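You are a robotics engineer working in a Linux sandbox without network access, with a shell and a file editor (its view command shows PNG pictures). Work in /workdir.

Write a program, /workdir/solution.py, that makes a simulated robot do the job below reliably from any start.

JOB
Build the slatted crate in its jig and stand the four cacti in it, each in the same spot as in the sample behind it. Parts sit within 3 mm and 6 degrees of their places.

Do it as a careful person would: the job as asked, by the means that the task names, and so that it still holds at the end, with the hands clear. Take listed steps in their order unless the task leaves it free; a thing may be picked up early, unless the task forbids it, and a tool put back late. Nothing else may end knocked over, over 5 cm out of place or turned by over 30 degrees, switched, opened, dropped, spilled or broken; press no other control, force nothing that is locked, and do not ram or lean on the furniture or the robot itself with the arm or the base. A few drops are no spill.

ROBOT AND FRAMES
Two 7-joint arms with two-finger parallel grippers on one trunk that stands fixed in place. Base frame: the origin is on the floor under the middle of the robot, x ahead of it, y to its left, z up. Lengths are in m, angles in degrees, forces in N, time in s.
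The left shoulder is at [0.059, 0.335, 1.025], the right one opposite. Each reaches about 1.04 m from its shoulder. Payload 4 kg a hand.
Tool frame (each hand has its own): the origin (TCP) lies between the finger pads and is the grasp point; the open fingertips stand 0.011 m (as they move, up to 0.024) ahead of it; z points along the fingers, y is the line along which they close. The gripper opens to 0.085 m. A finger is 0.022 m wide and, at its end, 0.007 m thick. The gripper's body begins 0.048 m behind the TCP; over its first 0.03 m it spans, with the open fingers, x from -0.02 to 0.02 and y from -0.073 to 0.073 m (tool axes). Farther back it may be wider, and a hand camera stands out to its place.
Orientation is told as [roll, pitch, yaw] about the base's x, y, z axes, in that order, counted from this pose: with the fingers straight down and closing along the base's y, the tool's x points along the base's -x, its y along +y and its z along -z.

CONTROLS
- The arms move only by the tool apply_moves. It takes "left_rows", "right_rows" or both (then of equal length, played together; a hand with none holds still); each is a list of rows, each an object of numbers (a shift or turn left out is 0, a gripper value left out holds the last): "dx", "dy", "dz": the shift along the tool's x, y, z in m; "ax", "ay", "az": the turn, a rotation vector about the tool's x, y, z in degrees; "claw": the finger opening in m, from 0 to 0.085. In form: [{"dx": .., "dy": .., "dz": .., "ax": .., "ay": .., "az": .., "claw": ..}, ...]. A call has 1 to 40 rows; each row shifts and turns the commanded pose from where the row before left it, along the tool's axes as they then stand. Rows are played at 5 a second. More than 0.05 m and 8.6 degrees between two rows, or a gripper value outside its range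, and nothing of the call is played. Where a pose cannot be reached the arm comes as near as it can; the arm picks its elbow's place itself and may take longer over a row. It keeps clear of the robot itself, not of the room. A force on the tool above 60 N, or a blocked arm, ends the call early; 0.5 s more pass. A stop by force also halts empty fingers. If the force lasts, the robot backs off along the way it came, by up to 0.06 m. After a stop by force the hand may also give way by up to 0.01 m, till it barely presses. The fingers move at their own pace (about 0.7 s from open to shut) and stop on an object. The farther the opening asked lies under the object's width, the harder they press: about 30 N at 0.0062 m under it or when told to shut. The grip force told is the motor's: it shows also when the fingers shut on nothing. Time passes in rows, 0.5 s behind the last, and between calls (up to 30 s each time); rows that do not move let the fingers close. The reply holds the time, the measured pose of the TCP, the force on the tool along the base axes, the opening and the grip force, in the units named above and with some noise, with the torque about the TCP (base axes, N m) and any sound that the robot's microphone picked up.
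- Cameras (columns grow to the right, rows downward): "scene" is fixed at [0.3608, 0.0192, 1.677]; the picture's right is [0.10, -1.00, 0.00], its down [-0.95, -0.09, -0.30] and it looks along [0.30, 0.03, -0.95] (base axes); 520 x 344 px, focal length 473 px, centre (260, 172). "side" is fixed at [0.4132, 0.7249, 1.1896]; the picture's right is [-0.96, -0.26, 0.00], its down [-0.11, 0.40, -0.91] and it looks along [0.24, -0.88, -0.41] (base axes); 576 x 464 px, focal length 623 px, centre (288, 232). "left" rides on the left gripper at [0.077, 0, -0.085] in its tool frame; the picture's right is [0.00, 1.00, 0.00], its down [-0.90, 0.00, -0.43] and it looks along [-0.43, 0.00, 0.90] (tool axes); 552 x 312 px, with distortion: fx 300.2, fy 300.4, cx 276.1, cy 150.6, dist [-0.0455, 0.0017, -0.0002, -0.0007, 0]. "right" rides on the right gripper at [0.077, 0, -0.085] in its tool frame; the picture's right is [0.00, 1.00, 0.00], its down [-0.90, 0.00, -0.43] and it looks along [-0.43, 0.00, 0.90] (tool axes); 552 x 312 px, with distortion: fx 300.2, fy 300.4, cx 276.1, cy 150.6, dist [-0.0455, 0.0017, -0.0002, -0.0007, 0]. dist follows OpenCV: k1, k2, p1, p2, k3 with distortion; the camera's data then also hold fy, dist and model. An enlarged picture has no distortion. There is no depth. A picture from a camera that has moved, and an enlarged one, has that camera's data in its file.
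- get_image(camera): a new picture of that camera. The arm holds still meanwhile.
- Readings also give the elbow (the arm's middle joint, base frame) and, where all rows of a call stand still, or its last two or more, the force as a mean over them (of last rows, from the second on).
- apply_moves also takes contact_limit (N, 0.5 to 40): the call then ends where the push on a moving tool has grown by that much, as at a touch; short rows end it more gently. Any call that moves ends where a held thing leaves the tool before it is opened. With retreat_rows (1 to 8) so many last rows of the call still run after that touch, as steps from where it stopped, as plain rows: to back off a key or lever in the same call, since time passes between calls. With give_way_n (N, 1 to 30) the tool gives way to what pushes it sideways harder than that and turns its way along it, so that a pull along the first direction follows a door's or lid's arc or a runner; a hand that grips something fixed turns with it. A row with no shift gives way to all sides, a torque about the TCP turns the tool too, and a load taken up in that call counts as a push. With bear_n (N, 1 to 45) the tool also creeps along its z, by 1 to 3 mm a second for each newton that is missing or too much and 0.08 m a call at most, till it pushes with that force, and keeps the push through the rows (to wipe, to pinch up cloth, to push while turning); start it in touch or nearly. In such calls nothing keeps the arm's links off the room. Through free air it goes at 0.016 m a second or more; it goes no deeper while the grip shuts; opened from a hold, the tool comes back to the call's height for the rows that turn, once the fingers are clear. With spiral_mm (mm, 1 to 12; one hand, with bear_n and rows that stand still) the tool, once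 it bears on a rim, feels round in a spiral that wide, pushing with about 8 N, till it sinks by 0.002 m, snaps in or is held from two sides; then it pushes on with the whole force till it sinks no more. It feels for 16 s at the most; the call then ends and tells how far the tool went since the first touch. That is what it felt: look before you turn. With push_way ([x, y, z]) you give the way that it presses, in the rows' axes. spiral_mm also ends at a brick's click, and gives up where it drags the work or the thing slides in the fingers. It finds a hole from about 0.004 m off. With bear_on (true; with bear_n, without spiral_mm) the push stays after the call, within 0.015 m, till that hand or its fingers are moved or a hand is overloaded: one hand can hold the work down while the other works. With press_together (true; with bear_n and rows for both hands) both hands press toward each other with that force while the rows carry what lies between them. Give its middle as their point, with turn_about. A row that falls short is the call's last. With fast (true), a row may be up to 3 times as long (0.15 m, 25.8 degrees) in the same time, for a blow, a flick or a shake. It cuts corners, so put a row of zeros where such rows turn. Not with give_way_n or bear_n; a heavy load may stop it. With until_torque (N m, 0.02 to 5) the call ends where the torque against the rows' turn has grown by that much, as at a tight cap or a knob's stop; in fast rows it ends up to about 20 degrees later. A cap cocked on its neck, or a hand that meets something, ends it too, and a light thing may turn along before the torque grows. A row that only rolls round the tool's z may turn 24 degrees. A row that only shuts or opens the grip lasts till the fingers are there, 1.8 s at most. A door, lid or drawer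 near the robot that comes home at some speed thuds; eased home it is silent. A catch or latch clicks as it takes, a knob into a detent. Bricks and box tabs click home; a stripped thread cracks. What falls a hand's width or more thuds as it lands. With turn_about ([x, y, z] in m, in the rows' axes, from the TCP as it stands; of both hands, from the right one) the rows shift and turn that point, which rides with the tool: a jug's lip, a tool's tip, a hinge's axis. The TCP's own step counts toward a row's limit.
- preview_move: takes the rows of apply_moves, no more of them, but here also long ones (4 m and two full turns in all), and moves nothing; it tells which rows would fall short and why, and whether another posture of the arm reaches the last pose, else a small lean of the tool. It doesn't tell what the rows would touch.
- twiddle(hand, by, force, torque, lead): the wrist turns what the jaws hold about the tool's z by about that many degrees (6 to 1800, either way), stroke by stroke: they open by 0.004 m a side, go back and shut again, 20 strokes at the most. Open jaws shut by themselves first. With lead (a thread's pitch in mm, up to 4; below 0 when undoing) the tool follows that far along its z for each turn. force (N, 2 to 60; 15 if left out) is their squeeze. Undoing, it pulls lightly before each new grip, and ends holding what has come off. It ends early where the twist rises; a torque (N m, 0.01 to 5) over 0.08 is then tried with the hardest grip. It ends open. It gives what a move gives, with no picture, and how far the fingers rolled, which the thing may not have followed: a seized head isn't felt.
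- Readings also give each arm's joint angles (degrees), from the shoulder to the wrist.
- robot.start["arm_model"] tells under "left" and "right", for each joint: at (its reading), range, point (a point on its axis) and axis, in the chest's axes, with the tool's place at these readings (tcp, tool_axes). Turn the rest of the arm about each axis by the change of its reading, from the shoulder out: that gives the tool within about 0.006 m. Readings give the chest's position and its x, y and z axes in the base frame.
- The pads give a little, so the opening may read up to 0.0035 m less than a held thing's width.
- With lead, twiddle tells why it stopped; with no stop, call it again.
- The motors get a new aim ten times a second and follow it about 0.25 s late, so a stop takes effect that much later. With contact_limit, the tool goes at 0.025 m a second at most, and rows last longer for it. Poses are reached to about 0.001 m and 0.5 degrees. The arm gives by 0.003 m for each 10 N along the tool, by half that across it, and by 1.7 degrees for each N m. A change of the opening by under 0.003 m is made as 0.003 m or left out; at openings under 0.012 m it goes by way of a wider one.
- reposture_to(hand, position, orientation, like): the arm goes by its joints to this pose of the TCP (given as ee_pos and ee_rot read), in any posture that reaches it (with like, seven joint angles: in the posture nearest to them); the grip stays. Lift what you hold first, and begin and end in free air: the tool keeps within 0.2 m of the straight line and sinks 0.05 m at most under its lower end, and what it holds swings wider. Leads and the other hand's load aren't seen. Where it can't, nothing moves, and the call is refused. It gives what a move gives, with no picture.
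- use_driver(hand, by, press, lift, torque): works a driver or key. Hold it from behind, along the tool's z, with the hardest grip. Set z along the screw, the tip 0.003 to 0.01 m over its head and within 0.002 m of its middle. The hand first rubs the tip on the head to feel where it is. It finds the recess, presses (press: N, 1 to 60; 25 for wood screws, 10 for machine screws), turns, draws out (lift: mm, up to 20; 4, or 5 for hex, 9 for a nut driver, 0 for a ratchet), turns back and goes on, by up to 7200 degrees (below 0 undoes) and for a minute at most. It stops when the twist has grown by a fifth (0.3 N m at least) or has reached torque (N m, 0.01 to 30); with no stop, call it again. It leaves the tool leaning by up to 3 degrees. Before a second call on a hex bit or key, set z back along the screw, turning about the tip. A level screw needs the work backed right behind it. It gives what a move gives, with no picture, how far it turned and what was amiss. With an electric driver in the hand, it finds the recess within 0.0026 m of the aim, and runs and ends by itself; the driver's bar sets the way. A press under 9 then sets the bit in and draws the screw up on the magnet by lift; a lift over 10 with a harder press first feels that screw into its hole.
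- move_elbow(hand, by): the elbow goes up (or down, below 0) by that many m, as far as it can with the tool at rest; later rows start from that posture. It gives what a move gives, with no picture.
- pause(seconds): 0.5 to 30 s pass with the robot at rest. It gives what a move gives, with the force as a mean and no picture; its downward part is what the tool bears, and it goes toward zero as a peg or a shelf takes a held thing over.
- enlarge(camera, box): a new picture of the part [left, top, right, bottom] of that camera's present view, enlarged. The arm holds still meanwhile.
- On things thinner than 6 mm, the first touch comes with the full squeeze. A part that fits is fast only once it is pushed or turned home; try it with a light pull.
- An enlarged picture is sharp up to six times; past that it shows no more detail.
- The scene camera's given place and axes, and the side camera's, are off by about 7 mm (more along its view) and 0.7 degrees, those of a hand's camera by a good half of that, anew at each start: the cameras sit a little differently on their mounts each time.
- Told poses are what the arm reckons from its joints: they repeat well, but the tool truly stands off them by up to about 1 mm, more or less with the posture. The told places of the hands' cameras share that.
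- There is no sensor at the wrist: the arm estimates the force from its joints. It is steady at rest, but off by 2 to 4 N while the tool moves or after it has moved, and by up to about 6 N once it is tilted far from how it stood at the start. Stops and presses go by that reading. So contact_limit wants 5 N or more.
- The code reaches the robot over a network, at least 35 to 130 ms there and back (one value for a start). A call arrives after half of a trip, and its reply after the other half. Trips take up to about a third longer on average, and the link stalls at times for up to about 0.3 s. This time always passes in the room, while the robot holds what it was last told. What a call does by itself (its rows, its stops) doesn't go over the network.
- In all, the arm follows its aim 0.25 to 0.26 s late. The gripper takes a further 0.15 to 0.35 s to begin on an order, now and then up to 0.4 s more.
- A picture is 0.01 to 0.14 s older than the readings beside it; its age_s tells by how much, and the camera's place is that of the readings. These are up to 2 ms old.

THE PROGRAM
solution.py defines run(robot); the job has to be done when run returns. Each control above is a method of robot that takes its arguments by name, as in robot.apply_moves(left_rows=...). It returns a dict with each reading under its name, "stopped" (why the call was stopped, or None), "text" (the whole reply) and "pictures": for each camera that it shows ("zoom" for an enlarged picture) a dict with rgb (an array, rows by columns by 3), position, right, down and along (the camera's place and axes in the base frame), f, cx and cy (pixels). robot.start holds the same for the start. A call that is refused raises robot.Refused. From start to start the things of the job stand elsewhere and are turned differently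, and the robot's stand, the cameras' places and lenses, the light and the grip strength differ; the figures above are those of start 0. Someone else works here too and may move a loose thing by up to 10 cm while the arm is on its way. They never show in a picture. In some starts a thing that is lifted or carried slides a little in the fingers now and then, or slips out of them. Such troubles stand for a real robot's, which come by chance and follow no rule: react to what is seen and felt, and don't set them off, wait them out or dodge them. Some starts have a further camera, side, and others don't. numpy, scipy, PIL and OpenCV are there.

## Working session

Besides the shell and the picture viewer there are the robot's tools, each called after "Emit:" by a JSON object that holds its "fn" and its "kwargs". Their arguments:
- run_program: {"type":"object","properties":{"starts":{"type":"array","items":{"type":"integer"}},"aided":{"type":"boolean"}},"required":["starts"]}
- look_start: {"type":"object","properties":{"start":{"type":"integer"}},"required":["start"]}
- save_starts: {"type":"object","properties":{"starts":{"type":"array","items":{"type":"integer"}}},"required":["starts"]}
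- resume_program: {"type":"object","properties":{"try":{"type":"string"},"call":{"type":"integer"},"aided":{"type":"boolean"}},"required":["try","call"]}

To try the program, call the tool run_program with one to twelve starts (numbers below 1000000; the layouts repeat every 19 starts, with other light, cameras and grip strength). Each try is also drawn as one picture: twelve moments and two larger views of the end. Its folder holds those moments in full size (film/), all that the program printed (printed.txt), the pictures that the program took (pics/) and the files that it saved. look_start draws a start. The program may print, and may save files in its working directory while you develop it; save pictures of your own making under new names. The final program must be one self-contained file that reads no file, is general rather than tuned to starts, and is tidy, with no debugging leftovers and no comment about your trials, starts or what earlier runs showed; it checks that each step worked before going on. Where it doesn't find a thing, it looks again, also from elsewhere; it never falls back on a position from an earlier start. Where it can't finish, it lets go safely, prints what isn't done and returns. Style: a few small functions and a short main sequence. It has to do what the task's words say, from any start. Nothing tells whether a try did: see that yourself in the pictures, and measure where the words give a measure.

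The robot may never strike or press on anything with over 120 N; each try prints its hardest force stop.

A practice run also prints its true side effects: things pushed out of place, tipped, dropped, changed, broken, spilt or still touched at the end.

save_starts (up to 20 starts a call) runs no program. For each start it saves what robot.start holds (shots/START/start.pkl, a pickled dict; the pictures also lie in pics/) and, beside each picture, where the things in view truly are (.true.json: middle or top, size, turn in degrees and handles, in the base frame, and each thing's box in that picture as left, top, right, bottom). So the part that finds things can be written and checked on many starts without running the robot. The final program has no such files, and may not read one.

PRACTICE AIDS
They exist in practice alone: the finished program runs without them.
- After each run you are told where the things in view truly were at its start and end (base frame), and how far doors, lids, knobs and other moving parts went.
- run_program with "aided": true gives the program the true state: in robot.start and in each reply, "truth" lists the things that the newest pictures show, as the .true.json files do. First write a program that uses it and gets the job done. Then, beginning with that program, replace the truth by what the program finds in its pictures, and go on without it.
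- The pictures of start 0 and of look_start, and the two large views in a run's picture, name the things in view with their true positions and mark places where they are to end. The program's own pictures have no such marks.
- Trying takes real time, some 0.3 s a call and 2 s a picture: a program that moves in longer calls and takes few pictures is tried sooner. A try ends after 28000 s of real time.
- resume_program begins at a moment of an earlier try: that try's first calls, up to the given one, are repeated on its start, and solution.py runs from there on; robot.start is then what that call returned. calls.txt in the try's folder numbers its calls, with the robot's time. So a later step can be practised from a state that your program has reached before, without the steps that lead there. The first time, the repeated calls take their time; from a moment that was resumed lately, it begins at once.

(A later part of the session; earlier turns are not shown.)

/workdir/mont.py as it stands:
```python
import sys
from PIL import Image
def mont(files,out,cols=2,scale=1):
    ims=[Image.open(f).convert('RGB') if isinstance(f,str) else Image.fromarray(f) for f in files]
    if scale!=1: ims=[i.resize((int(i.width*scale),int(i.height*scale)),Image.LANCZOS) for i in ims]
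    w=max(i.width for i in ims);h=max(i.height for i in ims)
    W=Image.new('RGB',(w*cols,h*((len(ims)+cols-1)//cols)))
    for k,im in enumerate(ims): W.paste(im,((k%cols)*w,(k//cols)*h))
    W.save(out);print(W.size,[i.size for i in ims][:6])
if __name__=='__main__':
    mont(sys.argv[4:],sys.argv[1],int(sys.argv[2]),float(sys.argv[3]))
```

```bash
cd /workdir && cat src/b_vision.py src/c_parts.py
```

```text
# ---------------------------------------------------------------- fitting models to pictures
# A model is a function of a view and a pose. It gives pairs of an image and of edge pieces
# (in the thing's own frame) at which that image falls by about 1 toward the outside.

def wooden(pieces):
    return lambda view, pose: [(view.white / 45, pieces)]


def traced(views, model, pose):
    """The model's edges that each view can see: view, image, points, and 1 mm outward in pixels."""
    for view in views:
        for image, pieces in model(view, pose):
            pieces = pieces[view.sees(carry(pose, pieces[:, 0]))]
            if len(pieces):
                along = np.diff(view.pixels(moved(pose, pieces)), axis=1)[:, 0]
                outward = along[:, ::-1] * [-1, 1] / norm(along, axis=1, keepdims=True)
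                yield view, image, pieces[:, 0], outward * view.scale(pose[:3, 3])


def agreement(traces, poses):
    """For each pose, the share of the model's edges that the pictures bear out."""
    total, count = np.zeros(len(poses)), 1
    for view, image, points, outward in traces:
        pixels = view.pixels(carry(poses, points))
        gap = outward * max(1.3, 1.3 / norm(outward[0]))
        total += np.clip(read(image, pixels - gap) - read(image, pixels + gap), -0.3, 1).sum(axis=1)
        count += len(points)
    return total / count


def matched(traces, pose, span):
    """The steepest fall of the image within a span across each edge piece."""
    matches = []
    for view, image, points, outward in traces:
        scale = norm(outward[0])
        offsets = np.linspace(-1, 1, 25) * max(span, 1.5 / scale)
        pixels = view.pixels(carry(pose, points))
        line, gap = pixels[:, None] + offsets[:, None] * outward[:, None], outward[:, None] * max(0.35, 1 / scale)
        fall = read(image, line - gap) - read(image, line + gap)
        peak = fall.max(axis=1)
        crest = np.clip(fall - 0.8 * peak[:, None], 0, None) + 1e-9
        found = pixels + outward * (crest @ offsets / crest.sum(axis=1))[:, None]
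        weight = ramp(peak, 0.1, 0.5) * (fall[:, [0, -1]].max(axis=1) < 0.9 * peak) * min(1.0, scale / 2)
        matches.append((view, points, found, outward * weight[:, None] / scale ** 2))
    return matches


def adjusted(matches, place, spread, start, tolerance):
    """The values, each within about its spread, for which place(values, view) fits the matches."""
    def misfit(shares):
        gaps = [((view.pixels(carry(place(shares * spread, view), points)) - found) * across).sum(axis=1)
                for view, points, found, across in matches]
        gaps = np.concatenate(gaps + [[]]) / tolerance
        return np.r_[np.sign(gaps) * np.sqrt(np.log1p(gaps ** 2)), 4 * shares]
    return least_squares(misfit, start / spread, max_nfev=25).x * spread


def locate(views, model, guess, spread, pivot=None):
    """The pose near the guess that fits best, and its agreement.

    The spread bounds the shifts and turns, which are taken in the pivot's frame."""
    pivot = guess if pivot is None else pivot
    spread, local = np.maximum(spread, 0.01), inv(pivot) @ guess

    def place(values, view=None):
        return pivot @ frames(values) @ local

    traces = list(traced(views, model, guess))
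    if not traces:
        return guess, 0.0
    points = carry(local, np.concatenate([trace[2] for trace in traces]))
    levers = [norm(np.delete(points, axis, axis=1), axis=1).mean() for axis in range(3)]
    grain = max(1.0, 1.2 / max(norm(trace[3][0]) for trace in traces))
    steps = grain * np.r_[1, 1, 1, np.degrees(1 / np.array(levers))]
    grid = lattice(*[step * np.arange(-count, count + 1) for step, count in zip(steps, spread // steps)])
    grid = grid[np.argsort(norm(grid / spread, axis=1) * np.random.default_rng(0).random(len(grid)))[:25000]]
    few = [(view, image, points[::len(points) // 90 + 1], outward[::len(points) // 90 + 1])
           for view, image, points, outward in traces]
    scores = np.concatenate([agreement(few, place(some)) for some in np.array_split(grid, len(grid) // 500 + 1)])
    values = grid[np.argmax(scores - 0.02 * norm(grid / spread, axis=1))]
    for span in (1.6, 1.0, 0.7):
        traces = list(traced(views, model, place(values)))
        values = adjusted(matched(traces, place(values), span), place, spread, values, 0.3 * span * grain)
    return place(values), agreement(traces, place(values[None]))[0]


# ---------------------------------------------------------------- the cacti

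def beads(*lines):
    """Spheres (x, y, z, radius) strung along lines whose corners are given the same way."""
    return np.concatenate([np.linspace(a, b, int(norm(np.subtract(a, b)) / 2) + 2)[:-1]
                           for line in lines for a, b in zip(line, line[1:])] + [[line[-1] for line in lines]])


def stem(x, y, top, radius):
    return [(x, y, 28, radius), (x, y, top - radius, radius)]


def branch(x, fork, top):
    return [(x / 2, 0, fork, 3.4), (x, 0, fork, 3.4), (x, 0, top - 3.4, 3.4)]


# A cactus's frame lies under the middle of its pot. Each kind has its green stems, its flower, the
# colours of pot and flower, and the width, heights and directions at which the plant can be held.
Kind = namedtuple("Kind", "stems flower pot bloom width heights turns")
ALL_ROUND = range(0, 360, 15)
KINDS = {
    "barrel": Kind(beads([(0, 0, 33, 12), (0, 0, 40.5, 13.2), (0, 0, 45.5, 12.8)]), [(0, 0, 58, 4)],
                   "red", "pink", 25, (41, 46), ALL_ROUND),
    "cluster": Kind(beads(stem(1.1, 5.2, 78, 4.9), stem(-4, -2.5, 68.5, 5.4), stem(5.8, -2.8, 54, 4.4)),
                    [(-4, -2.5, 70, 3.4)], "grey", "white", 19, (50, 55), range(-3, 357, 60)),
    "column": Kind(beads(stem(0, 0, 80, 7.5)), [(0, 0, 82, 3.8)], "yellow", "yellow", 14.5, (58, 65), ALL_ROUND),
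    "saguaro": Kind(beads(stem(0, 0, 92.3, 6.2), branch(12, 55, 81), branch(-12, 64.5, 84)), [],
                    "blue", None, 12.5, (66, 74), (-9, 0, 9, 171, 180, 189)),
}
POT = np.concatenate([np.c_[circle(0, 0, radius), [z] * 20] for radius, z in ((9.4, 0), (13.5, 17), (13.5, 25.5))])


def hidden(points, eye, spheres):
    """Which points have a sphere on their line of sight, in front of them or behind."""
    sight = (points - eye) / norm(points - eye, axis=1, keepdims=True)
    centres = spheres[:, :3] - eye
    return ((centres ** 2).sum(axis=1) - (sight @ centres.T) ** 2 < (spheres[:, 3] - 0.03) ** 2).any(axis=1)


def cactus_model(kind):
    stems, plant = kind.stems, np.array([*kind.stems, *kind.flower])

    def model(view, pose):
        eye = carry(inv(pose), [view.pose[:3, 3]])[0]
        sight = (stems[:, :3] - eye) / norm(stems[:, :3] - eye, axis=1, keepdims=True)
        across = np.cross(sight, (0, 0, 1))
        across /= norm(across, axis=1, keepdims=True)
        normals = np.array([c * across + s * np.cross(sight, across) for c, s in circle(0, 0, 1)])
        points = (stems[:, :3] + stems[:, 3:] * normals).reshape(-1, 3)
        green = np.stack([points, points + 0.1 * np.cross(normals, sight).reshape(-1, 3)], axis=1)
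        hull = POT[cv2.convexHull(view.pixels(carry(pose, POT)).astype(np.float32), True, returnPoints=False)[:, 0]]
        rim = hull + (np.roll(hull, -1, axis=0) - hull) * np.array([0.5, 0.55])[:, None, None]
        rim = rim.swapaxes(0, 1)
        return [(1.3 * view.colours["green"], green[~hidden(points, eye, plant) & (points[:, 2] > 27)]),
                (1.3 * view.colours[kind.pot], rim[~hidden(rim[:, 0], eye, plant)])]
    return model


# ---------------------------------------------------------------- the parts

# A grip is the hand's pose in the part's frame, the openings to hold, take and let go, and a cost.
Grip = namedtuple("Grip", "pose width wide loose cost")


def grip_at(height, depth, yaw, pitch, width, cost=0.0):
    """A grip on the part's z axis at that height, with the fingertips so deep beyond it."""
    pose = frame(z=height, yaw=yaw, pitch=pitch) @ frame(z=-depth)
    return Grip(pose, width, width + 11, max(width + 6, 13), cost + abs(pitch - 6) / 15)


class Part:
    """A thing to be moved, with its pose as last seen and its seat in the crate's frame."""
    turns = (0,)

    def __init__(self, name, pose, seat):
        self.name, self.pose, self.seat, self.done = name, pose, seat, False

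    def spheres(self):
        return shifted(self.pose, self.bulk)


class Side(Part):
    model = staticmethod(wooden(SIDE_EDGES))
    bulk = np.r_[block((-64, 0, -54), (64, 0, -6), 12, 2), *[block((x, -8, -60), (x, -8, -6), 9, 6.5) for x in (-58, 58)]]
    grips = [grip_at(-12, 10, yaw, pitch, 3) for yaw in (0, 180) for pitch in range(-30, 31, 5)]
    slack, wobble = (10, 12, 0.9, 0.5, 0.5, 4), (6, 0.9, 7, 0.8, 8, 0.8)
    rise, entry, push = 40, 12, 28


class Slat(Part):
    model = staticmethod(wooden(SLAT_EDGES))
    bulk = block((-38, 0, -7.5), (38, 0, 6.5), 10, 1.5)
    grips = [grip_at(25, 25.5 / np.cos(np.radians(pitch)) - 11 * abs(np.tan(np.radians(pitch))), yaw, pitch, 3)
             for yaw in (0, 180) for pitch in range(-18, 19, 3)]
    slack, wobble = (10, 12, 0.9, 0.5, 0.5, 4), (6, 0.9, 6, 0.8, 12, 0.8)
    turns, rise, push = (0, 180), 30, 8

    @property
    def entry(self):
        return 73 - self.seat[2, 3]


class Cactus(Part):
    slack, wobble = (10, 10, 0.9, 0.5, 0.5, 25), (5, 2.5, 8, 1.5, 14, 20)
    turns, entry, push = range(0, 360, 30), 72, 7

    def __init__(self, name, seat):
        super().__init__(name + " cactus", None, seat)
        self.kind = kind = KINDS[name]
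        self.model = cactus_model(kind)
        self.bulk = np.array([*kind.stems[::2], *kind.flower, (0, 0, 10, 10.5), (0, 0, 20, 14)])
        self.rise = (self.bulk[:, 2] + self.bulk[:, 3]).max() - kind.heights[0] + 24
        self.grips = [grip_at(height, 12, yaw, pitch, kind.width, 0.5 * shallow) for yaw in kind.turns
                      for shallow, height in enumerate(kind.heights) for pitch in range(-40, 41, 8)]
        self.grips += [grip_at(22, 8, yaw, pitch, 27, 2) for yaw in ALL_ROUND for pitch in (-48, 48)]
```

```bash
cd /workdir && cat src/e_job.py src/z_debug.py show.py mk.sh
```

```text
# ---------------------------------------------------------------- planning

SILL = block((920, -500, 900), (950, 500, 920), 20, 5)
SAMPLE_BULK = np.r_[block((-48, -62, -20), (48, 62, 62), 14, 5), block((-20, -30, 75), (20, 30, 88), 14, 6)]
Plan = namedtuple("Plan", "cost hand grip goal")


def clearance(poses, opening, spheres):
    """The least gap between a hand in these poses and the spheres."""
    boxes = hand_boxes(opening)
    middles, halves, least = boxes.mean(axis=1), (boxes[:, 1] - boxes[:, 0]) / 2, 50.0
    for pose in poses:
        local = shifted(inv(pose), spheres)
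        local = local[norm(local[:, :2], axis=1) < 150]
        gaps = norm(np.maximum(np.abs(local[:, None, :3] - middles) - halves, 0), axis=2) - local[:, 3:]
        over_table = (carry(pose, middles)[:, 2] - halves @ np.abs(pose[2, :3])).min() - TABLE
        least = min(gaps.min(initial=least), over_table)
    return least


def way(hand, pose, rise):
    """Poses along a hand's way up from a pose: first straight up, then to the travelling height."""
    low = hand.over(pose, rise)
    high = hand.aloft(low, OVER_ALL + 50)
    return [pose, raised(pose, rise / 2), low, frame(*(high - low)[:3, 3] / 2) @ low, high]


def effort(hand, pose, upright, rise, opening, spheres):
    """A cost for coming down to a pose, the last of the way without leaning; infinite if there is no room."""
    cost = max(hand.strain(pose), hand.strain(raised(pose, upright)))
    gap = clearance(way(hand, pose, rise), opening, spheres) if cost < np.inf else 0
    return cost + max(10 - gap, 0) / 2 if gap > 2.5 else np.inf


def best_plan(hands, part, grips, goals, spheres, in_hand=False):
    """The easiest way to take a part and bring it to one of the goals (pairs of pose and cost), if any."""
    best, starts = Plan(np.inf, None, None, None), []
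    for hand, grip in itertools.product(hands, grips):
        taking = 0 if in_hand else effort(hand, part.pose @ grip.pose, 10, part.rise, grip.wide, spheres)
        starts.append((taking + grip.cost, hand, grip))
    for start, hand, grip in sorted(starts, key=lambda entry: entry[0]):
        for goal, cost in goals:
            swing = abs(hand.turn_of(goal @ grip.pose)[2] - hand.turn_of(part.pose @ grip.pose)[2])
            cost += start + swing / 180 * (0.5 + abs(angles(grip.pose)[1]) / 15)
            if cost < best.cost:
                cost += effort(hand, goal @ grip.pose, part.entry, part.entry, grip.loose, spheres)
                best = Plan(cost, hand, grip, goal) if cost < best.cost else best
    return best if best.hand else None


# ---------------------------------------------------------------- the work

class Job:
    """What is known of the table, and the steps that the hands take on it."""

    def __init__(self, robot):
        self.hands = left, right = Hand(robot, "left"), Hand(robot, "right")
        left.other, right.other = right, left
        self.crate, self.sample = frame(), None
        self.parts, self.views = [], []

    def overlook(self, x, points=None):
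        """Pictures from both hands, held high and aimed at that distance from the robot."""
        share = (x - 640) / 220
        for hand in self.hands:
            target = (x, self.crate[1, 3] - 50 + 160 * hand.side, 750)
            hand.travel(hand.aiming(target, 470 + 50 * share, 0, 4 - 18 * share), opening=6)
        return [hand.look(points) for hand in self.hands]

    def fixture(self, name, pattern, taken):
        for x in (660, 760, 560):
            pose, score = find_fixture(self.overlook(x), pattern, taken)
            if score > 0.5:
                return pose
        raise Stuck(f"the {name} was not found")

    def survey(self):
        """Find the jig, set the cameras right, read the sample and find every part."""
        jig = self.fixture("jig", JIG_LOOK, [])
        floors = [calibrate(hand, raised(jig, 18)) for hand in self.hands]
        self.crate = frames(np.mean([[*floor[:3, 3], *angles(floor)] for floor in floors], axis=0))
        self.hands[1].rest()
        slat_rack = self.fixture("slat rack", SLAT_RACK_LOOK, [jig])
        side_rack = self.fixture("side rack", SIDE_RACK_LOOK, [jig, slat_rack])
        for_sides = wooden(np.concatenate([moved(slot, SIDE_EDGES) for slot in SIDE_SLOTS]))
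        views = self.overlook(side_rack[0, 3], carry(side_rack, ring(40, 70, 73)))
        side_rack = locate(views, for_sides, side_rack, (14, 14, 0, 0, 0, 8))[0]
        self.parts = [Side("side", side_rack @ slot, seat) for slot, seat in zip(SIDE_SLOTS, SIDE_SEATS)]
        self.parts += [Slat("end slat", slat_rack @ slot, seat) for slot, seat in zip(SLAT_SLOTS, SLAT_SEATS)]
        for x in (880, 940, 820):
            views = self.overlook(x, carry(self.crate, lattice([120, 270], [-170, 130], [70])))
            self.sample, order, score = read_sample(views, self.crate)
            if score > 0.5:
                break
        else:
            raise Stuck("the sample cannot be read")
        cacti = [Cactus(name, hole) for name, hole in zip(order, HOLES)]
        self.parts += sorted(cacti, key=lambda cactus: cactus.rise + cactus.kind.heights[0])
        self.find_cacti()

    def loose_cacti(self):
        return [part for part in self.parts if isinstance(part, Cactus) and not part.done]

    def find_cacti(self):
        """Look over the whole table for the cacti that are not yet in the crate."""
        self.views = self.overlook(860) + self.overlook(640)
        spots, cacti = table_spots(3), self.loose_cacti()
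        for box in (self.sample, self.crate):
            spots = spots[(np.abs(carry(inv(box), spots)[:, :2]) > [58, 72]).any(axis=1)]
        fits = []
        for spot in sorted(likely_spots(self.views, spots, len(cacti) + 3), key=lambda spot: spot[0]):
            views = self.overlook(spot[0], spot + lattice([-8, 8], [-8, 8], [0, 95]))
            fits.append([fit_cactus(views, cactus, spot) for cactus in cacti])
        for cactus in cacti:
            cactus.pose = None
        scores = np.array([[score for _, score in row] for row in fits]).reshape(-1, len(cacti))
        for row, column in zip(*linear_sum_assignment(scores, maximize=True)):
            if scores[row, column] > 0.35:
                cacti[column].pose = fits[row][column][0]

    def obstacles(self, without):
        others = [part.spheres() for part in self.parts if part.pose is not None and part not in without]
        return np.concatenate([SILL, shifted(self.sample, SAMPLE_BULK)] + others)

    def seats(self, part):
        return [(self.crate @ part.seat @ frame(yaw=turn), 0.5 * (turn != 0)) for turn in part.turns]

    def parking(self, cactus):
        """Goals on bare table in front of the jig, well away from everything else."""
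        spots = carry(self.crate, lattice(np.arange(-165, -104, 15), np.arange(-280, 61, 10), [-18]))
        spheres = self.obstacles([])
        gaps = norm(spots[:, None, :2] - spheres[:, :2], axis=2).min(axis=1)
        scores = np.minimum(gaps, 90) * (evidence(self.views, BARE_LOOK, spots) > 0.6) - 0.02 * norm(spots - self.crate[:3, 3], axis=1)
        return [(frame(*spots[scores.argmax()], yaw=yaw), 0.0) for yaw in cactus.turns] if scores.max() > 30 else []

    def clear_the_way(self, part, goals):
        """Stand aside the cactus that is in the way, or the part itself, to take it differently."""
        cacti = [cactus for cactus in self.loose_cacti() if cactus.pose is not None]
        plan = best_plan(self.hands, part, part.grips, goals, self.obstacles([part] + cacti))
        if plan:
            poses = way(plan.hand, part.pose @ plan.grip.pose, part.rise) + [plan.goal @ plan.grip.pose]
            others = [cactus for cactus in cacti if cactus is not part]
            part = min(others, key=lambda cactus: clearance(poses, plan.grip.wide, cactus.spheres()))
        if part not in cacti:
            raise Stuck("there is no room to take it")
        self.bring(part, self.parking(part), lambda *_: None)

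    def bring(self, part, goals, make_room):
        """One go at taking a part and setting it down at one of the goals."""
        for _ in range(6):
            plan = best_plan(self.hands, part, part.grips, goals, self.obstacles([part]))
            if plan is None:
                return make_room(part, goals)
            hand, grip = plan.hand, plan.grip
            hand.other.rest()
            if not hand.travel(hand.over(part.pose @ grip.pose, part.rise), opening=grip.wide):
                raise Stuck("the hand was stopped on its way")
            if hand.opening < grip.wide - 3:
                hand.grip(grip.wide)
            if self.look_over(hand, part) < 4:
                self.take(hand, part, grip)
                return self.set_down(hand, part, grip, goals)

    def look_over(self, hand, part):
        """Correct a standing part's pose from the hand above it; gives how far off it was."""
        view = hand.look(part.spheres()[:, :3], 20)
        pose, score = locate([view], part.model, part.pose, part.slack)
        if score < 0.4:
            raise Stuck("it is not where it was seen")
        shift, turn = mismatch(pose, part.pose)
        part.pose = pose
        return max(shift, turn / 3)

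    def take(self, hand, part, grip):
        above = hand.over(part.pose @ grip.pose, part.rise)
        hand.move(above, 5)
        if not hand.move(part.pose @ grip.pose, 4, contact_limit=8):
            hand.move(above, 8)
            raise Stuck("the fingers met something on their way down")
        hand.grip(max(grip.width - 8, 0))
        if not 0.45 * grip.width < hand.opening < grip.width + 4:
            hand.grip(grip.wide)
            hand.move(above, 8)
            raise Stuck("the fingers missed it")
        part.held = inv(hand.pose) @ part.pose
        hand.move(raised(hand.pose, 10), 2.5)
        hand.move(above, 5)
        if hand.opening < 0.45 * grip.width:
            raise Stuck("it slipped out of the fingers")

    def watch_from(self, hand, part):
        """Bring the other hand's camera to where it sees the held part from the side."""
        watcher, target = hand.other, (hand.pose @ part.held)[:3, 3] + [0, 0, part.bulk[:, 2].mean() - 10]
        body = shifted(hand.pose, np.concatenate([block(low, high, 25) for low, high in hand_boxes(hand.opening)]))
        options = []
        for yaw, distance in itertools.product((0, 20, 270, 295), (340, 390, 450)):
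            pose = watcher.aiming(target, distance, yaw * watcher.side, -22)
            cramped = max(35 - clearance([pose], 6, body), 0)
            options.append((watcher.strain(pose) / 4 + cramped + distance / 200 - 2 * abs(pose[:3, 0] @ hand.pose[:3, 1]), pose))
        watcher.travel(min(options, key=lambda option: option[0])[1], opening=6)

    def measure(self, hand, part):
        """See how the part lies in the hand; gives how far the crate seems to stand off from here."""
        guess = hand.pose @ part.held
        points = carry(guess, part.bulk[:, :3])
        at_crate = norm(guess[:2, 3] - self.crate[:2, 3]) < 70
        if at_crate:
            points = np.r_[points, carry(self.crate, lattice([-48, 48], [-62, 62], [0, 59]))]
        views = [hand.look(points, 8), hand.other.look(points, 8)]
        offset = np.eye(4)
        if at_crate:
            walls = [moved(side.seat, SIDE_EDGES) for side in self.parts[:2] if side.done]
            marks = wooden(np.concatenate([FLOOR_EDGES] + walls))
            own, other = [locate([view], marks, self.crate, (3.5, 3.5, 1.5, 0.1, 0.1, 0.8))[0] for view in views]
            views[1].pose = own @ inv(other) @ views[1].pose
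            offset = own @ inv(self.crate)
        pivot = frame(*carry(hand.pose, [(0, 0, 10)])[0], yaw=angles(hand.pose)[2])
        pose, score = locate(views, part.model, guess, part.wobble, pivot)
        if score < 0.25:
            raise Stuck("it cannot be seen in the hand")
        part.held = inv(hand.pose) @ pose
        return offset

    def set_down(self, hand, part, grip, goals):
        """Carry the held part over a goal, line it up by sight, lower it by touch and let go."""
        part.pose = hand.pose @ part.held
        spheres, offset = self.obstacles([part]), np.eye(4)
        height = OVER_ALL + hand.pose[2, 3] - (part.spheres() @ [0, 0, 1, -1]).min()
        goal = best_plan([hand], part, [grip], goals, spheres, True).goal
        hand.travel(raised(goal, part.entry) @ inv(part.held), height)
        self.watch_from(hand, part)
        for _ in range(10):
            offset = self.measure(hand, part)
            if isinstance(part, Cactus):
                goal = goal @ frame(yaw=angles(inv(goal) @ hand.pose @ part.held)[2])
            above = raised(offset @ goal, part.entry) @ inv(part.held)
            off = norm(carry(above @ part.held, part.bulk[:, :3]) - carry(hand.pose @ part.held, part.bulk[:, :3]), axis=1).max()
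            hand.move(above, 4)
            if off > 1.5:
                continue
            hand.move(raised(above, 3 - part.entry), 4, contact_limit=8) and hand.move(raised(above, -part.push / 2 - part.entry), 1.5, contact_limit=part.push)
            offset = self.measure(hand, part)
            shift, _ = mismatch(hand.pose @ part.held, offset @ goal)
            if shift < 2.5:
                break
            hand.move(above, 4)
        else:
            raise Stuck("it will not go in")
        hand.grip(grip.loose)
        part.pose = goal
        hand.move(raised(hand.pose, part.entry), 8)
        hand.other.rest()
        return True

    def install(self, part):
        for _ in range(6):
            try:
                if part.pose is None:
                    self.find_cacti()
                elif self.bring(part, self.seats(part), self.clear_the_way):
                    part.done = True
                    return
            except Stuck as reason:
                print(f"{part.name}: {reason}")
        raise Stuck(f"the {part.name} is not in its place")


def run(robot):
    job = Job(robot)
    try:
        job.survey()
        for part in job.parts:
            job.install(part)
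    except Stuck as reason:
        print("Not done:", reason)
    for hand in job.hands:
        hand.rest()


# ======== debug wrapper (not part of the final file)
import pickle, time, traceback, os
_log = open('log.txt', 'w'); _n = [0]; _truth = {}; _t = [0.0]; _pic = [0]
np.set_printoptions(precision=1, suppress=True, linewidth=200)
def LOG(*a):
    print('%5.0f' % _t[0], *a, file=_log); _log.flush()
def _six(p): return np.r_[p[:3, 3], angles(p)]
class _Robot:
    def __init__(s, r): s.r = r; s.start = r.start; s.Refused = r.Refused; s.calls = 0; s.note(r.start)
    def note(s, o):
        if 'truth' in o: _truth['now'] = o['truth']
        if 'time' in o: _t[0] = o['time']
    def __getattr__(s, name):
        def call(**k):
            try: o = getattr(s.r, name)(**k)
            except Exception as e:
                LOG('REFUSED', name, str(e)[:300]); raise
            s.calls += 1; s.note(o); _pic[0] = s.calls
            if name != 'enlarge':
                h = 'left' if 'left_rows' in k or k.get('hand') == 'left' else 'right'
                head = ' | '.join(l for l in o['text'].split('\n') if l.strip() and not l.startswith(('time', 'left_', 'right_', 'chest')))
                if name != 'apply_moves' or o['stopped'] or 'contact_limit' in k or 'claw' in k[h + '_rows'][0] and 'dx' not in k[h + '_rows'][0] or len(head) > 60:
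                    LOG('  #%d' % s.calls, name[:5], h[0], k.get('contact_limit', ''), (1000 * np.array(o[h + '_ee_pos'])), 'F', o[h + '_wrist_force'], 'w %.1f' % (1000 * o[h + '_gripper_width']), 'g', o[h + '_grasp_force'], o['stopped'] or '', head[:400], o[h + '_joint angles'] if 'reach' in head else '')
            return o
        return call
_View = View.__init__
def _vi(s, *a):
    _View(s, *a); s.id = _pic[0]; s.hands = a[2]
View.__init__ = _vi
def _dump(v): return dict(id=v.id, told=v.told, pose=v.pose.copy(), f=v.f, centre=v.centre, free=np.packbits(v.free), hands=v.hands)
_rec = []
_locate = locate
def locate(views, model, guess, spread, pivot=None):
    t = time.time(); pose, score = _locate(views, model, guess, spread, pivot)
    import sys
    f = sys._getframe(1); who = f.f_code.co_name
    if who not in ('fit_cactus', 'calibrate') and f.f_back.f_code.co_name != 'fit_cactus':
        part = f.f_locals.get('part'); isp = part is not None and model is part.model
        pv = guess if pivot is None else pivot
        extra = ''
        if isp and 'now' in _truth:
            mid = carry(pose, [(0, 0, 0)])[0]; key = part.name.split()[0] if 'cactus' in part.name else part.name
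            c = [x for x in _truth['now'] if key in x['name'] and 'dresser' not in x['name']]
            if c:
                x = min(c, key=lambda x: norm(1000 * np.array(x['centre'][:2]) - mid[:2]))
                extra = 'true %s top %.0f yaw %s tilt %s' % (1000 * np.array(x['centre']), 1000 * x['foot_top_z'][1], x['yaw'], x['tilt'])
        LOG('  L%d' % len(_rec), who[:7], [v.id for v in views], part.name if isp else 'marks', 'd', _six(inv(pv) @ pose @ inv(guess) @ pv), '%.2f' % score, _six(pose) if isp else '', extra)
        _rec.append(dict(views=[_dump(v) for v in views], guess=guess, pose=pose, spread=spread, pivot=pivot, name=part.name if isp else 'marks',
                         traces=[(tr[0].id, tr[0].pixels(carry(pose, tr[2])).astype('f4')) for tr in traced(views, model, pose)], truth=_truth.get('now')))
    return pose, score
_fit = fit_cactus; _fits = []
def fit_cactus(views, cactus, spot):
    r = _fit(views, cactus, spot); r[1] > 0.33 and LOG('  fit', [v.id for v in views], spot[:2], cactus.name[:7], _six(r[0])[[0, 1, 5]], '%.2f' % r[1])
    _fits.append(dict(views=[_dump(v) for v in views], spot=spot, name=cactus.name, truth=_truth.get('now'))); return r
_best = best_plan
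def best_plan(hands, part, *a):
    t = time.time(); p = _best(hands, part, *a)
    LOG('plan', part.name, *(('%.1f' % p.cost, p.hand.name, p.hand.turn_of(part.pose @ p.grip.pose), p.hand.turn_of(p.goal @ p.grip.pose), p.grip.width, p.goal[:3, 3]) if p else [None]), '%.1fs' % (time.time() - t)); return p
def _wrap(name):
    f = globals()[name]
    def g(*a):
        r = f(*a); LOG(name, *[(_six(x) if getattr(x, 'shape', 0) == (4, 4) else x) for x in (r if isinstance(r, tuple) else [r])]); return r
    globals()[name] = g
for _k in ('find_fixture', 'read_sample', 'calibrate'): _wrap(_k)
_print = print
def print(*a, **k):
    _print(*a, **k)
    if 'file' not in k: LOG('PRINT', *a)
_run = run
def run(robot):
    t = time.time()
    try: _run(_Robot(robot))
    except Exception:
        LOG(traceback.format_exc()); raise
    finally:
        pickle.dump(dict(rec=_rec, fits=_fits), open('rec.pkl', 'wb')); LOG('real time %.0f' % (time.time() - t))
import sys,pickle,glob,cv2,numpy as np
from PIL import Image
from mont import mont
d=glob.glob(f'runs/{sys.argv[1]}*')[0];R=pickle.load(open(d+'/rec.pkl','rb'))['rec']
k=float(sys.argv[2]);cols=int(sys.argv[3]);ims=[]
Z=dict(zip([int(l.split()[0]) for l in open(d+'/calls.txt') if 'enlarge' in l],sorted(glob.glob(d+'/pics/*_zoom.png'),key=lambda f:int(f.split('/')[-1].split('_')[0]))))
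def pic(i):
    im=np.array(Image.open(Z[i]).convert('RGB'));return cv2.resize(im,None,fx=k,fy=k,interpolation=cv2.INTER_CUBIC)
for a in sys.argv[4:]:
    if a[0]=='p': ims.append(pic(int(a[1:])));continue
    ids=[int(x) for x in a.split('+')]
    for v in R[ids[0]]['views']:
        im=pic(v['id'])
        for n,j in enumerate(ids):
          for i,px in R[j]['traces']:
            if i==v['id']:
                for u,w in(px+.5)*k-.5: cv2.circle(im,(int(u*8),int(w*8)),5,[(255,0,0),(0,80,255),(0,80,255)][n],-1,cv2.LINE_AA,3)
        ims.append(im)
mont(ims,'v/a.png',cols,1)
#!/bin/bash
cd /workdir; cat src/a_base.py src/b_vision.py src/c_parts.py src/d_survey.py src/e_job.py > final.py
if [ "$1" = final ]; then cp final.py solution.py; else cat final.py src/z_debug.py > solution.py; fi
python3 -m py_compile solution.py && wc -l final.py
```

```bash
cd /workdir && sed -n '150,300p' runs/012_start16/log.txt | sed 's/\(left\|right\) joints allow.*//' | grep -v "apply [lr]  \[" | cut -c1-220
```

```text
  218   L21 measure [163] marks d [ 0.8 -0.5  0.2 -0.   0.   0. ] 0.62  
  218   L22 measure [164] marks d [ 0.5  0.7 -0.5  0.  -0.1 -0. ] 0.67  
  218   L23 measure [163, 164] side d [ 0.3  0.  -0.  -0.  -0.   0.1] 0.95 [729.   58.6 819.4   0.1   0.  -89.9] true [722.  60. 784.] top 819 yaw -90.0 tilt 1
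  221   #166 apply r 8 [729.2  53.3 809.5] F [1.2, -2.1, 1.8] w 2.8 g 35.8  
  224   #167 apply r 28 [730.2  52.6 808.1] F [-4.4, -5.8, 17.7] w 3.2 g 35.8  
  224   L24 measure [168] marks d [ 0.9  0.2  0.8 -0.   0.   0.2] 0.60  
  224   L25 measure [169] marks d [ 1.   1.   0.2  0.   0.  -0. ] 0.63  
  224   L26 measure [168, 169] side d [-0.7  0.4 -0.9 -0.1  0.3  0. ] 0.97 [730.9  59.6 807.8   0.1   0.6 -90.3] true [723.  60. 774.] top 809 yaw -90.0 tilt 2
  231 plan end slat 0.0 left [  0.   6. 180.] [  0.    6.  179.8] 3 [677.9   1.9 757.4] 0.1s
  247   L27 look_ov [179] end slat d [-4.6  1.2  0.1 -0.   0.  -0.3] 0.94 [626.4 209.2 744.6  -0.    0.   -0.3] true [626. 209. 744.] top 754 yaw -90.0 tilt 0
  247 plan end slat 0.0 left [  0.    6.  179.7] [  0.    6.  179.8] 3 [677.9   1.9 757.4] 0.1s
  248   L28 look_ov [181] end slat d [ 0.2  0.1  0.1 -0.  -0.   0.1] 0.95 [626.6 209.3 744.6  -0.    0.   -0.2] true [626. 209. 744.] top 754 yaw -90.0 tilt 0
  251   #183 apply l 8 [625.9 208.9 768.8] F [1.5, 0.7, -0.7] w 14.0 g 0.0  
  256 plan end slat 0.0 left [ -0.2   6.3 180.1] [  0.    6.  179.8] 3 [677.9   1.9 757.4] 0.0s
  272   L29 measure [193] marks d [ 2.1  0.9 -0.4 -0.   0.  -0.1] 0.73  
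  272   L30 measure [194] marks d [ 0.6 -2.   1.8  0.   0.  -0.1] 0.52  
  272   L31 measure [193, 194] end slat d [-0.6  0.5  0.2  0.  -3.3 -0.2] 0.61 [677.9   0.6 820.7  -0.3   3.4  -0.4] true [677.   0. 820.] top 830 yaw -90.0 tilt 0
  274   L32 measure [196] marks d [ 2.   0.8 -0.8 -0.   0.  -0. ] 0.75  
  274   L33 measure [197] marks d [ 0.9 -2.2  1.8  0.   0.  -0.1] 0.53  
  274   L34 measure [196, 197] end slat d [-0.6 -0.  -1.8  0.   2.9  0.2] 0.54 [681.6   3.  818.8  -0.   -2.8  -0.2] true [680.   3. 820.] top 832 yaw -90.0 tilt 3
  276   L35 measure [199] marks d [ 2.2  1.  -0.6  0.   0.1 -0.1] 0.77  
  276   L36 measure [200] marks d [ 0.9 -2.1  1.8 -0.   0.  -0.2] 0.54  
  276   L37 measure [199, 200] end slat d [ 0.7 -0.2  0.2 -0.   0.1  0.2] 0.57 [678.5   2.8 820.3   0.    0.1  -0.1] true [677.   2. 822.] top 831 yaw -90.0 tilt 0
  281   #202 apply l 8 [679.6   3.1 786.6] F [1.4, -0.3, 1.1] w 2.8 g 35.1  
  283   #203 apply l 8 [680.    3.1 782.3] F [-0.6, 0.6, 6.2] w 2.8 g 35.3  
  283   L38 measure [204] marks d [ 3.1  0.6 -0.4  0.   0.   0.1] 0.53  
  283   L39 measure [205] marks d [ 1.2 -3.   2.6 -0.   0.  -0. ] 0.54  
  283   L40 measure [204, 205] end slat d [ 5.9  0.4  1.1  0.  -1.  -0.2] 0.33 [674.1   2.7 757.    0.3   1.   -0.2] true [679.   2. 758.] top 767 yaw -90.0 tilt 0
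  287   L41 measure [207] marks d [ 2.1  0.7  0.5 -0.   0.  -0.2] 0.56  
  287   L42 measure [208] marks d [ 0.9 -1.4  0.9  0.   0.  -0.2] 0.41  
  287   L43 measure [207, 208] end slat d [ 1.6 -0.   1.1  0.  -1.1  0.1] 0.53 [671.7   2.8 820.9  -0.    2.3  -0.7] true [679.   3. 820.] top 829 yaw -91.0 tilt 0
  289   L44 measure [210] marks d [ 1.7  0.8 -0.6  0.   0.  -0.2] 0.59  
  289   L45 measure [211] marks d [ 0.9 -1.3  0.8  0.   0.  -0.2] 0.38  
  289   L46 measure [210, 211] end slat d [-0.6 -0.3 -0.9  0.  -0.6 -0. ] 0.55 [680.2   2.6 820.6  -0.    0.4  -0.2] true [687.   2. 821.] top 832 yaw -90.0 tilt 2
  292   #213 apply l 8 [686.3   2.9 839.3] F [3.8, -0.1, -0.3] w 2.8 g 36.0 stopped in row 5 (left hand): the force on the tool changed by as much as was asked; the commanded pose now lies on the row's line, as far along
  292   L47 measure [214] marks d [ 2.   0.9 -0.8  0.   0.  -0.1] 0.59  
  292   L48 measure [215] marks d [ 1.1 -1.3  0.8  0.   0.  -0.2] 0.35  
  292   L49 measure [214, 215] end slat d [-6.3  0.  -0.4  0.   5.1  0.1] 0.64 [687.7   2.4 813.   -0.5  -5.4  -0.3] true [687.   2. 814.] top 828 yaw -91.0 tilt 6
  293   L50 measure [217] marks d [ 1.8  0.8 -0.7 -0.   0.  -0.1] 0.64  
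  293   L51 measure [218] marks d [ 0.9 -1.4  0.9  0.   0.  -0.2] 0.42  
  293   L52 measure [217, 218] end slat d [-0.5 -0.   1.2  0.  -3.   0.1] 0.63 [685.9   3.1 819.9   0.4  -1.5  -0.4] true [685.   3. 820.] top 833 yaw -91.0 tilt 5
  294   L53 measure [220] marks d [ 1.9  0.7 -0.8 -0.   0.  -0.2] 0.65  
  294   L54 measure [221] marks d [ 1.  -1.5  1.  -0.   0.  -0.1] 0.43  
  294   L55 measure [220, 221] end slat d [ 0.1  0.5  0.8 -0.  -0.2 -0.2] 0.58 [679.4   2.1 820.6   0.1   0.2  -0.5] true [679.   2. 820.] top 832 yaw -91.0 tilt 3
  300   #223 apply l 8 [679.4   2.7 784.5] F [2.4, 1.7, 3.9] w 2.8 g 35.5  
  302   #224 apply l 8 [679.8   2.5 781.8] F [0.9, 1.1, 11.0] w 2.8 g 35.6  
  302   L56 measure [225] marks d [ 3.5  0.4 -0.6  0.   0.  -0. ] 0.47  
  302   L57 measure [226] marks d [ 2.2 -0.6 -0.2  0.   0.   0. ] 0.42  
  302   L58 measure [225, 226] end slat d [ 5.9 -0.2 -1.1 -0.  -2.8  0.1] 0.25 [673.5   2.1 756.5   0.3   2.9  -0.3] true [679.   2. 758.] top 767 yaw -90.0 tilt 0
  306   L59 measure [228] marks d [ 0.8  1.3 -0.1 -0.   0.   0. ] 0.35  
  306   L60 measure [229] marks d [ 0.2  0.2 -0.4 -0.  -0.   0.1] 0.27  
  306   L61 measure [228, 229] end slat d [-6.3 -0.7  2.2 -0.  -0.1  0.1] 0.72 [679.7   4.6 815.4   0.    2.7  -0.1] true [679.   4. 815.] top 824 yaw -91.0 tilt 1
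  308   L62 measure [231] marks d [ 1.1  1.  -0.1 -0.   0.  -0. ] 0.35  
  308   L63 measure [232] marks d [ 0.2  0.1 -0.4 -0.  -0.   0.1] 0.29  
  308   L64 measure [231, 232] end slat d [-0.1  0.3 -0.3 -0.   0.1 -0.2] 0.71 [678.8   2.6 820.6   0.2   0.1  -0.7] true [678.   2. 820.] top 831 yaw -91.0 tilt 3
  313   #234 apply l 8 [678.    2.8 783.8] F [1.4, -1.0, 2.0] w 2.8 g 35.5  
  315   #235 apply l 8 [678.8   3.  781.6] F [0.7, -1.1, 6.8] w 2.8 g 35.5  
  315   L65 measure [236] marks d [2.1 0.4 0.4 0.  0.  0.3] 0.57  
  315   L66 measure [237] marks d [ 0.4 -3.4  2.5  0.   0.   0.1] 0.60  
  315   L67 measure [236, 237] end slat d [ 6.1  0.1  2.4 -0.  -5.3 -0.1] 0.37 [673.1   2.7 760.8   0.    5.5  -0.2] true [679.   2. 758.] top 768 yaw -90.0 tilt 1
  319   L68 measure [239] marks d [ 1.5  1.2 -0.6 -0.   0.  -0.2] 0.68  
  319   L69 measure [240] marks d [ 0.2 -1.   0.8 -0.   0.  -0. ] 0.42  
  319   L70 measure [239, 240] end slat d [ 4.  -0.1 -4.1 -0.   4.1  0.1] 0.33 [667.6   3.2 815.1   0.2   1.3  -0.2] true [677.   3. 817.] top 827 yaw -90.0 tilt 1
  321 PRINT end slat: it will not go in
  321 plan end slat 0.0 left [ -0.2   6.3 180.1] [  0.    6.  179.8] 3 [677.9   1.9 757.4] 0.0s
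  336   L71 look_ov [247] end slat d [ 3.9 -2.5  0.1 -0.   0.   0.4] 0.69 [630.9 206.8 774.1   0.2  -0.3   0.5] true [626. 245. 744.] top 754 yaw -90.0 tilt 0
  336 plan end slat 0.0 left [ -0.2   6.3 180.5] [  0.    6.  179.8] 3 [677.9   1.9 757.4] 0.0s
  337   L72 look_ov [249] end slat d [ 1.6  6.4 -0.  -0.   0.  -1. ] 0.73 [632.4 213.1 774.1   0.2  -0.3  -0.4] true [626. 245. 744.] top 754 yaw -90.0 tilt 0
  337 plan end slat 0.0 left [ -0.2   6.3 179.6] [  0.    6.  179.8] 3 [677.9   1.9 757.4] 0.0s
  338   L73 look_ov [251] end slat d [10.4 -5.9 -0.1  0.  -0.   0.1] 0.75 [642.7 207.2 774.    0.2  -0.3  -0.3] true [626. 245. 744.] top 754 yaw -90.0 tilt 0
  338 plan end slat 0.0 left [ -0.2   6.3 179.6] [  0.    6.  179.8] 3 [677.9   1.9 757.4] 0.0s
  340   L74 look_ov [253] end slat d [ 3.5 -1.2  0.1 -0.  -0.   0.2] 0.71 [646.2 205.9 774.1   0.2  -0.3  -0.1] true [626. 245. 744.] top 754 yaw -90.0 tilt 0
  343   #255 apply l 8 [646.2 206.5 798.5] F [0.1, -1.4, 0.9] w 14.0 g 0.0  
  347 PRINT end slat: the fingers missed it
  347 plan end slat 0.0 left [ -0.2   6.3 179.8] [  0.    6.  179.8] 3 [677.9   1.9 757.4] 0.0s
  348   L75 look_ov [260] end slat d [ 0.8 -0.1  0.1 -0.   0.  -0.1] 0.73 [647.  205.8 774.2   0.2  -0.3  -0.3] true [626. 245. 744.] top 754 yaw -90.0 tilt 0
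  352   #262 apply l 8 [646.4 205.3 799.1] F [0.5, 2.5, 0.7] w 14.0 g 0.0  
  356 PRINT end slat: the fingers missed it
  356 plan end slat 0.0 left [ -0.2   6.3 179.7] [  0.    6.  179.8] 3 [677.9   1.9 757.4] 0.0s
  357   L76 look_ov [267] end slat d [-10.9   6.8   0.    0.   -0.   -0.2] 0.72 [636.1 212.6 774.2   0.2  -0.3  -0.4] true [626. 245. 744.] top 754 yaw -90.0 tilt 0
  357 plan end slat 0.0 left [ -0.2   6.3 179.5] [  0.    6.  179.8] 3 [677.9   1.9 757.4] 0.0s
  358   L77 look_ov [269] end slat d [ 8.7 -5.2  0.  -0.  -0.   0.4] 0.72 [644.8 207.3 774.2   0.2  -0.3  -0. ] true [626. 245. 744.] top 754 yaw -90.0 tilt 0
  358 plan end slat 0.0 left [ -0.2   6.3 179.9] [  0.    6.  179.8] 3 [677.9   1.9 757.4] 0.0s
  360   L78 look_ov [271] end slat d [ 1.6 -1.6 -0.1  0.   0.  -0.4] 0.73 [646.4 205.7 774.1   0.2  -0.3  -0.5] true [626. 245. 744.] top 754 yaw -90.0 tilt 0
  363   #273 apply l 8 [646.6 206.2 799. ] F [-0.1, 0.0, 1.9] w 14.0 g 0.0  
  367 PRINT end slat: the fingers missed it
  367 plan end slat 0.0 left [ -0.2   6.3 179.5] [  0.    6.  179.8] 3 [677.9   1.9 757.4] 0.0s
  368   L79 look_ov [278] end slat d [ 0.7  6.9 -0.  -0.   0.   0. ] 0.63 [647.1 212.6 774.1   0.2  -0.3  -0.4] true [626. 245. 744.] top 754 yaw -90.0 tilt 0
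  368 plan end slat 0.0 left [ -0.2   6.3 179.6] [  0.    6.  179.8] 3 [677.9   1.9 757.4] 0.0s
```

```bash
cd /workdir && cat src/d_survey.py; ls runs/012_start16 runs/012_start16/film; cat shots/16/*scene*.true.json shots/16/pics/*scene*.true.json 2>/dev/null | head -c 3500
```

```text
# ---------------------------------------------------------------- surveying the table

def ring(half_x, half_y, z):
    shares = np.linspace(-1, 1, 5)
    return np.r_[lattice(half_x * shares, [-half_y, half_y], [z]), lattice([-half_x, half_x], half_y * shares, [z])]


def axis(*heights):
    return lattice([0], [0], heights)


# A pattern lists a colour, its weight, and the points over a thing's foot that show it.
JIG_LOOK = [("board", 1, ring(61, 78, 6)), ("white", 1, ring(42, 56, 16)), ("table", 0.5, ring(76, 96, 0))]
SLAT_RACK_LOOK = [("board", 1, ring(105, 52, 5)), ("table", 1, ring(118, 65, 0)),
                  ("board", 0.5, lattice([-80, -40, 0, 40, 80], [-18, 18], [5]))]
SIDE_RACK_LOOK = [("board", 1, ring(46, 73, 5)[:15]), ("table", 1, ring(58, 86, 0)[:15]),
                  ("table", -1, ring(25, 60, 60)), ("board", -1, ring(20, 50, 55)), ("green", -1, ring(25, 60, 65)),
                  ("white", 0.5, lattice([-25, 23], [-58, 58], [73]))]
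PLANT_LOOK = [("green", 1, axis(36, 43, 50)), ("green", -1, ring(24, 24, 40))]
BARE_LOOK = [("table", 1, np.r_[ring(26, 26, 0), ring(12, 12, 0)])]


def evidence(views, pattern, spots):
    """How well the views show a pattern standing at each of the spots."""
    total = 0
    for colour, weight, points in pattern:
        shown, seen = 0, 0.2
        for view in views:
            pixels = view.pixels(spots[:, None] + points)
            free = read(view.free, pixels, order=0)
            shown, seen = shown + free * read(view.colours[colour], pixels), seen + free
        total = total + weight * (shown / seen).mean(axis=1)
    return total / sum(max(weight, 0) for _, weight, _ in pattern)


def table_spots(step):
    return lattice(np.arange(480, 980, step), np.arange(-480, 420, step), [TABLE])


def find_fixture(views, pattern, taken):
    """Where a jig or rack stands on the table, away from the poses taken, and how clear that is."""
    spots = table_spots(8)
    for pose in taken:
        spots = spots[norm(spots - pose[:3, 3], axis=1) > 120]
    spots = spots[evidence(views, pattern, spots).argmax()] + lattice(*[np.arange(-8, 9, 2)] * 2, [0])
    scores = evidence(views, pattern, spots)
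    return frame(*spots[scores.argmax()]), scores.max()


def crown(kind):
    """The pattern of a cactus's top."""
    x, y, z, radius = kind.stems[kind.stems[:, 2].argmax()]
    pattern = [("green", 1, (x, y, z + radius) - axis(10, 16, 22))]
    if kind.flower:
        return pattern + [(kind.bloom, 1, kind.flower[0][:3] + 1.5 * lattice([-1, 1], [-1, 1], [0]))]
    return pattern + [("green", 0.5, axis(z, z + 3))]


def read_sample(views, crate):
    """The sample's pose, the kind of cactus in each of its holes, and how clear that is."""
    xs, ys = crate[0, 3] + np.arange(90, 320, 2.0), crate[1, 3] + np.arange(-200, 200, 2.0)
    spots = lattice(xs, ys, [TABLE + 31])
    maps = {kind: evidence(views, crown(KINDS[kind]), spots).reshape(len(xs), -1) for kind in KINDS}
    best = (-1, None, None)
    for yaw in range(-42, 43, 3):
        offsets = [np.round((frame(yaw=yaw) @ hole)[:2, 3] / 2).astype(int) for hole in HOLES]
        for order in itertools.permutations(KINDS):
            scores = sum(np.roll(maps[kind], -offset, (0, 1)) for kind, offset in zip(order, offsets)) / 4
            if scores.max() > best[0]:
                best = (scores.max(), frame(*spots[scores.argmax()], yaw=yaw), order)
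    return best[1], best[2], best[0]


def likely_spots(views, spots, count):
    """The spots at which something slim and green stands, the clearest first."""
    scores, found = evidence(views, PLANT_LOOK, spots), []
    while len(found) < count and scores.max() > 0.3:
        found.append(spots[scores.argmax()])
        scores[norm(spots - found[-1], axis=1) < 25] = 0
    return found


def fit_cactus(views, cactus, spot):
    """The best pose of this cactus standing near a spot, and its agreement."""
    yaws = [0] if cactus.kind.turns is ALL_ROUND else range(0, 360, 45)
    fits = [locate(views, cactus.model, frame(*spot, yaw=yaw), [10, 10, 0, 0, 0, 24]) for yaw in yaws]
    pose, score = max(fits, key=lambda fit: fit[1])
    colours = crown(cactus.kind) + [(cactus.kind.pot, 1, lattice([-11], [-5, 0, 5], [10, 19]))]
    colours[1] = (*colours[1][:2], carry(pose, colours[1][2]) - pose[:3, 3])
    return pose, (score + evidence(views, colours, pose[None, :3, 3])[0]) / 2


def calibrate(hand, crate):
    """Learn how the hand's camera sits on its mount, from the crate's floor; gives the floor's pose."""
    floor, matches = wooden(FLOOR_EDGES), []
    hand.other.rest()
    for yaw, pitch, distance in ((0, -12, 290), (90, 10, 260), (270, 0, 270), (180, 25, 250)):
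        hand.move(hand.aiming(crate[:3, 3], distance, yaw * hand.side, pitch), opening=6)
        view = hand.look(carry(crate, FLOOR_EDGES[:, 0]), 20)
        pose, _ = locate([view], floor, crate, [22, 22, 0, 0, 0, 6])
        pose, score = locate([view], floor, pose, [4, 4, 14, 1, 1, 1])
        if score > 0.5:
            matches += matched(traced([view], floor, pose), pose, 0.7)
    if len(matches) < 3:
        raise Stuck("the crate's floor cannot be made out")

    def place(values, view):
        return view.pose @ inv(view.told @ frames(values[:6])) @ crate @ frames(values[6:])

    values, spread = np.zeros(12), np.array([12, 12, 25, 2, 2, 2, 30, 30, 0.3, 0.1, 0.1, 10])
    for tolerance in (10, 2, 0.4):
        values = adjusted(matches, place, spread, values, tolerance)
    hand.mount = frames(values[:6])
    return crate @ frames(values[6:])
runs/012_start16:
calls.txt
film
film.png
log.txt
pics
printed.txt
rec.pkl
solution.py

runs/012_start16/film:
00_0s.png
01_24s.png
02_43s.png
03_66s.png
04_88s.png
05_111s.png
06_131s.png
07_171s.png
08_216s.png
09_272s.png
10_330s.png
11_397s.png
{"time_s": 0.0, "things": [{"name": "slatted crate side", "centre": [0.726, -0.135, 0.769], "size": [0.132, 0.016, 0.068], "yaw": -90.0, "tilt": 0, "foot_top_z": [0.735, 0.803], "box": [231, 246, 268, 301]}, {"name": "slatted crate side", "centre": [0.774, -0.135, 0.769], "size": [0.132, 0.016, 0.068], "yaw": -90.0, "tilt": 0, "foot_top_z": [0.735, 0.803], "box": [249, 257, 286, 313]}, {"name": "eared end slat", "centre": [0.626, 0.281, 0.744], "size": [0.003, 0.08, 0.019], "yaw": -90.0, "tilt": 0, "foot_top_z": [0.735, 0.754], "box": [289, 113, 315, 130]}, {"name": "eared end slat", "centre": [0.626, 0.245, 0.744], "size": [0.003, 0.08, 0.019], "yaw": -90.0, "tilt": 0, "foot_top_z":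 [0.735, 0.754], "box": [282, 123, 308, 139]}, {"name": "eared end slat", "centre": [0.626, 0.209, 0.744], "size": [0.003, 0.08, 0.019], "yaw": -90.0, "tilt": 0, "foot_top_z": [0.735, 0.754], "box": [275, 133, 301, 150]}, {"name": "eared end slat", "centre": [0.74, 0.281, 0.744], "size": [0.003, 0.08, 0.019], "yaw": -90.0, "tilt": 0, "foot_top_z": [0.735, 0.754], "box": [325, 133, 352, 150]}, {"name": "eared end slat", "centre": [0.74, 0.245, 0.744], "size": [0.003, 0.08, 0.019], "yaw": -90.0, "tilt": 0, "foot_top_z": [0.735, 0.754], "box": [318, 143, 346, 160]}, {"name": "eared end slat", "centre": [0.74, 0.209, 0.744], "size": [0.003, 0.08, 0.019], "yaw": -90.0, "tilt": 0, "foot_top_z": [0.735, 0.754], "box": [311, 154, 339, 172]}, {"name": "big potted barrel cactus", "centre": [0.577, 0.111, 0.76], "size": [0.027, 0.027, 0.06], "yaw": 159.0, "tilt": 0, "foot_top_z": [0.73, 0.789], "box": [248, 153, 258, 166]}, {"name": "big potted cluster cactus", "centre": [0.597, -0.006, 0.77], "size": [0.027, 0.027, 0.08], "yaw": -15.0, "tilt": 0, "foot_top_z": [0.73, 0.809], "box": [229, 192, 240, 207]}, {"name": "big potted saguaro cactus", "centre": [0.582, -0.21, 0.777], "size": [0.031, 0.027, 0.094], "yaw": 175.0, "tilt": 0, "foot_top_z": [0.73, 0.823], "box": [172, 261, 188, 274]}, {"name": "big potted column cactus", "centre": [0.624, -0.123, 0.772], "size": [0.027, 0.027, 0.084], "yaw": -45.0, "tilt": 0, "foot_top_z": [0.73, 0.813], "box": [211, 240, 223, 252]}, {"name": "crate floor", "centre": [0.678, 0.06, 0.742], "size": [0.132, 0.104, 0.012], "yaw": -90.0, "tilt": 0, "foot_top_z": [0.736, 0.748], "box": [245, 167, 306, 230]}, {"name": "dresser cornice", "centre": [0.537, 0.45, 0.739], "size": [0.14, 0.034, 0.019], "yaw": -90.0, "tilt": 0, "foot_top_z": [0.73, 0.749], "box":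 [287, 42, 321, 83]}, {"name": "dresser shelf", "centre": [0.601, 0.435, 0.748], "size": [0.121, 0.024, 0.011], "yaw": -90.0, "tilt": 0, "foot_top_z": [0.743, 0.754], "box": [307, 58, 335, 94]}, {"name": "dresser shelf", "centre": [0.659, 0.435, 0.748], "size": [0.121, 0.024, 0.011], "yaw": -90.0, "tilt": 0, "foot_top_z": [0.743, 0.754], "box": [325, 68, 352, 103]}]}
```

```bash
cd /workdir && python3 show.py 012 1.4 2 37+35+36 40+38+39 67+65+66
```

```text
(1546, 1323) [(773, 441), (773, 441), (773, 441), (773, 441), (773, 441), (773, 441)]
```

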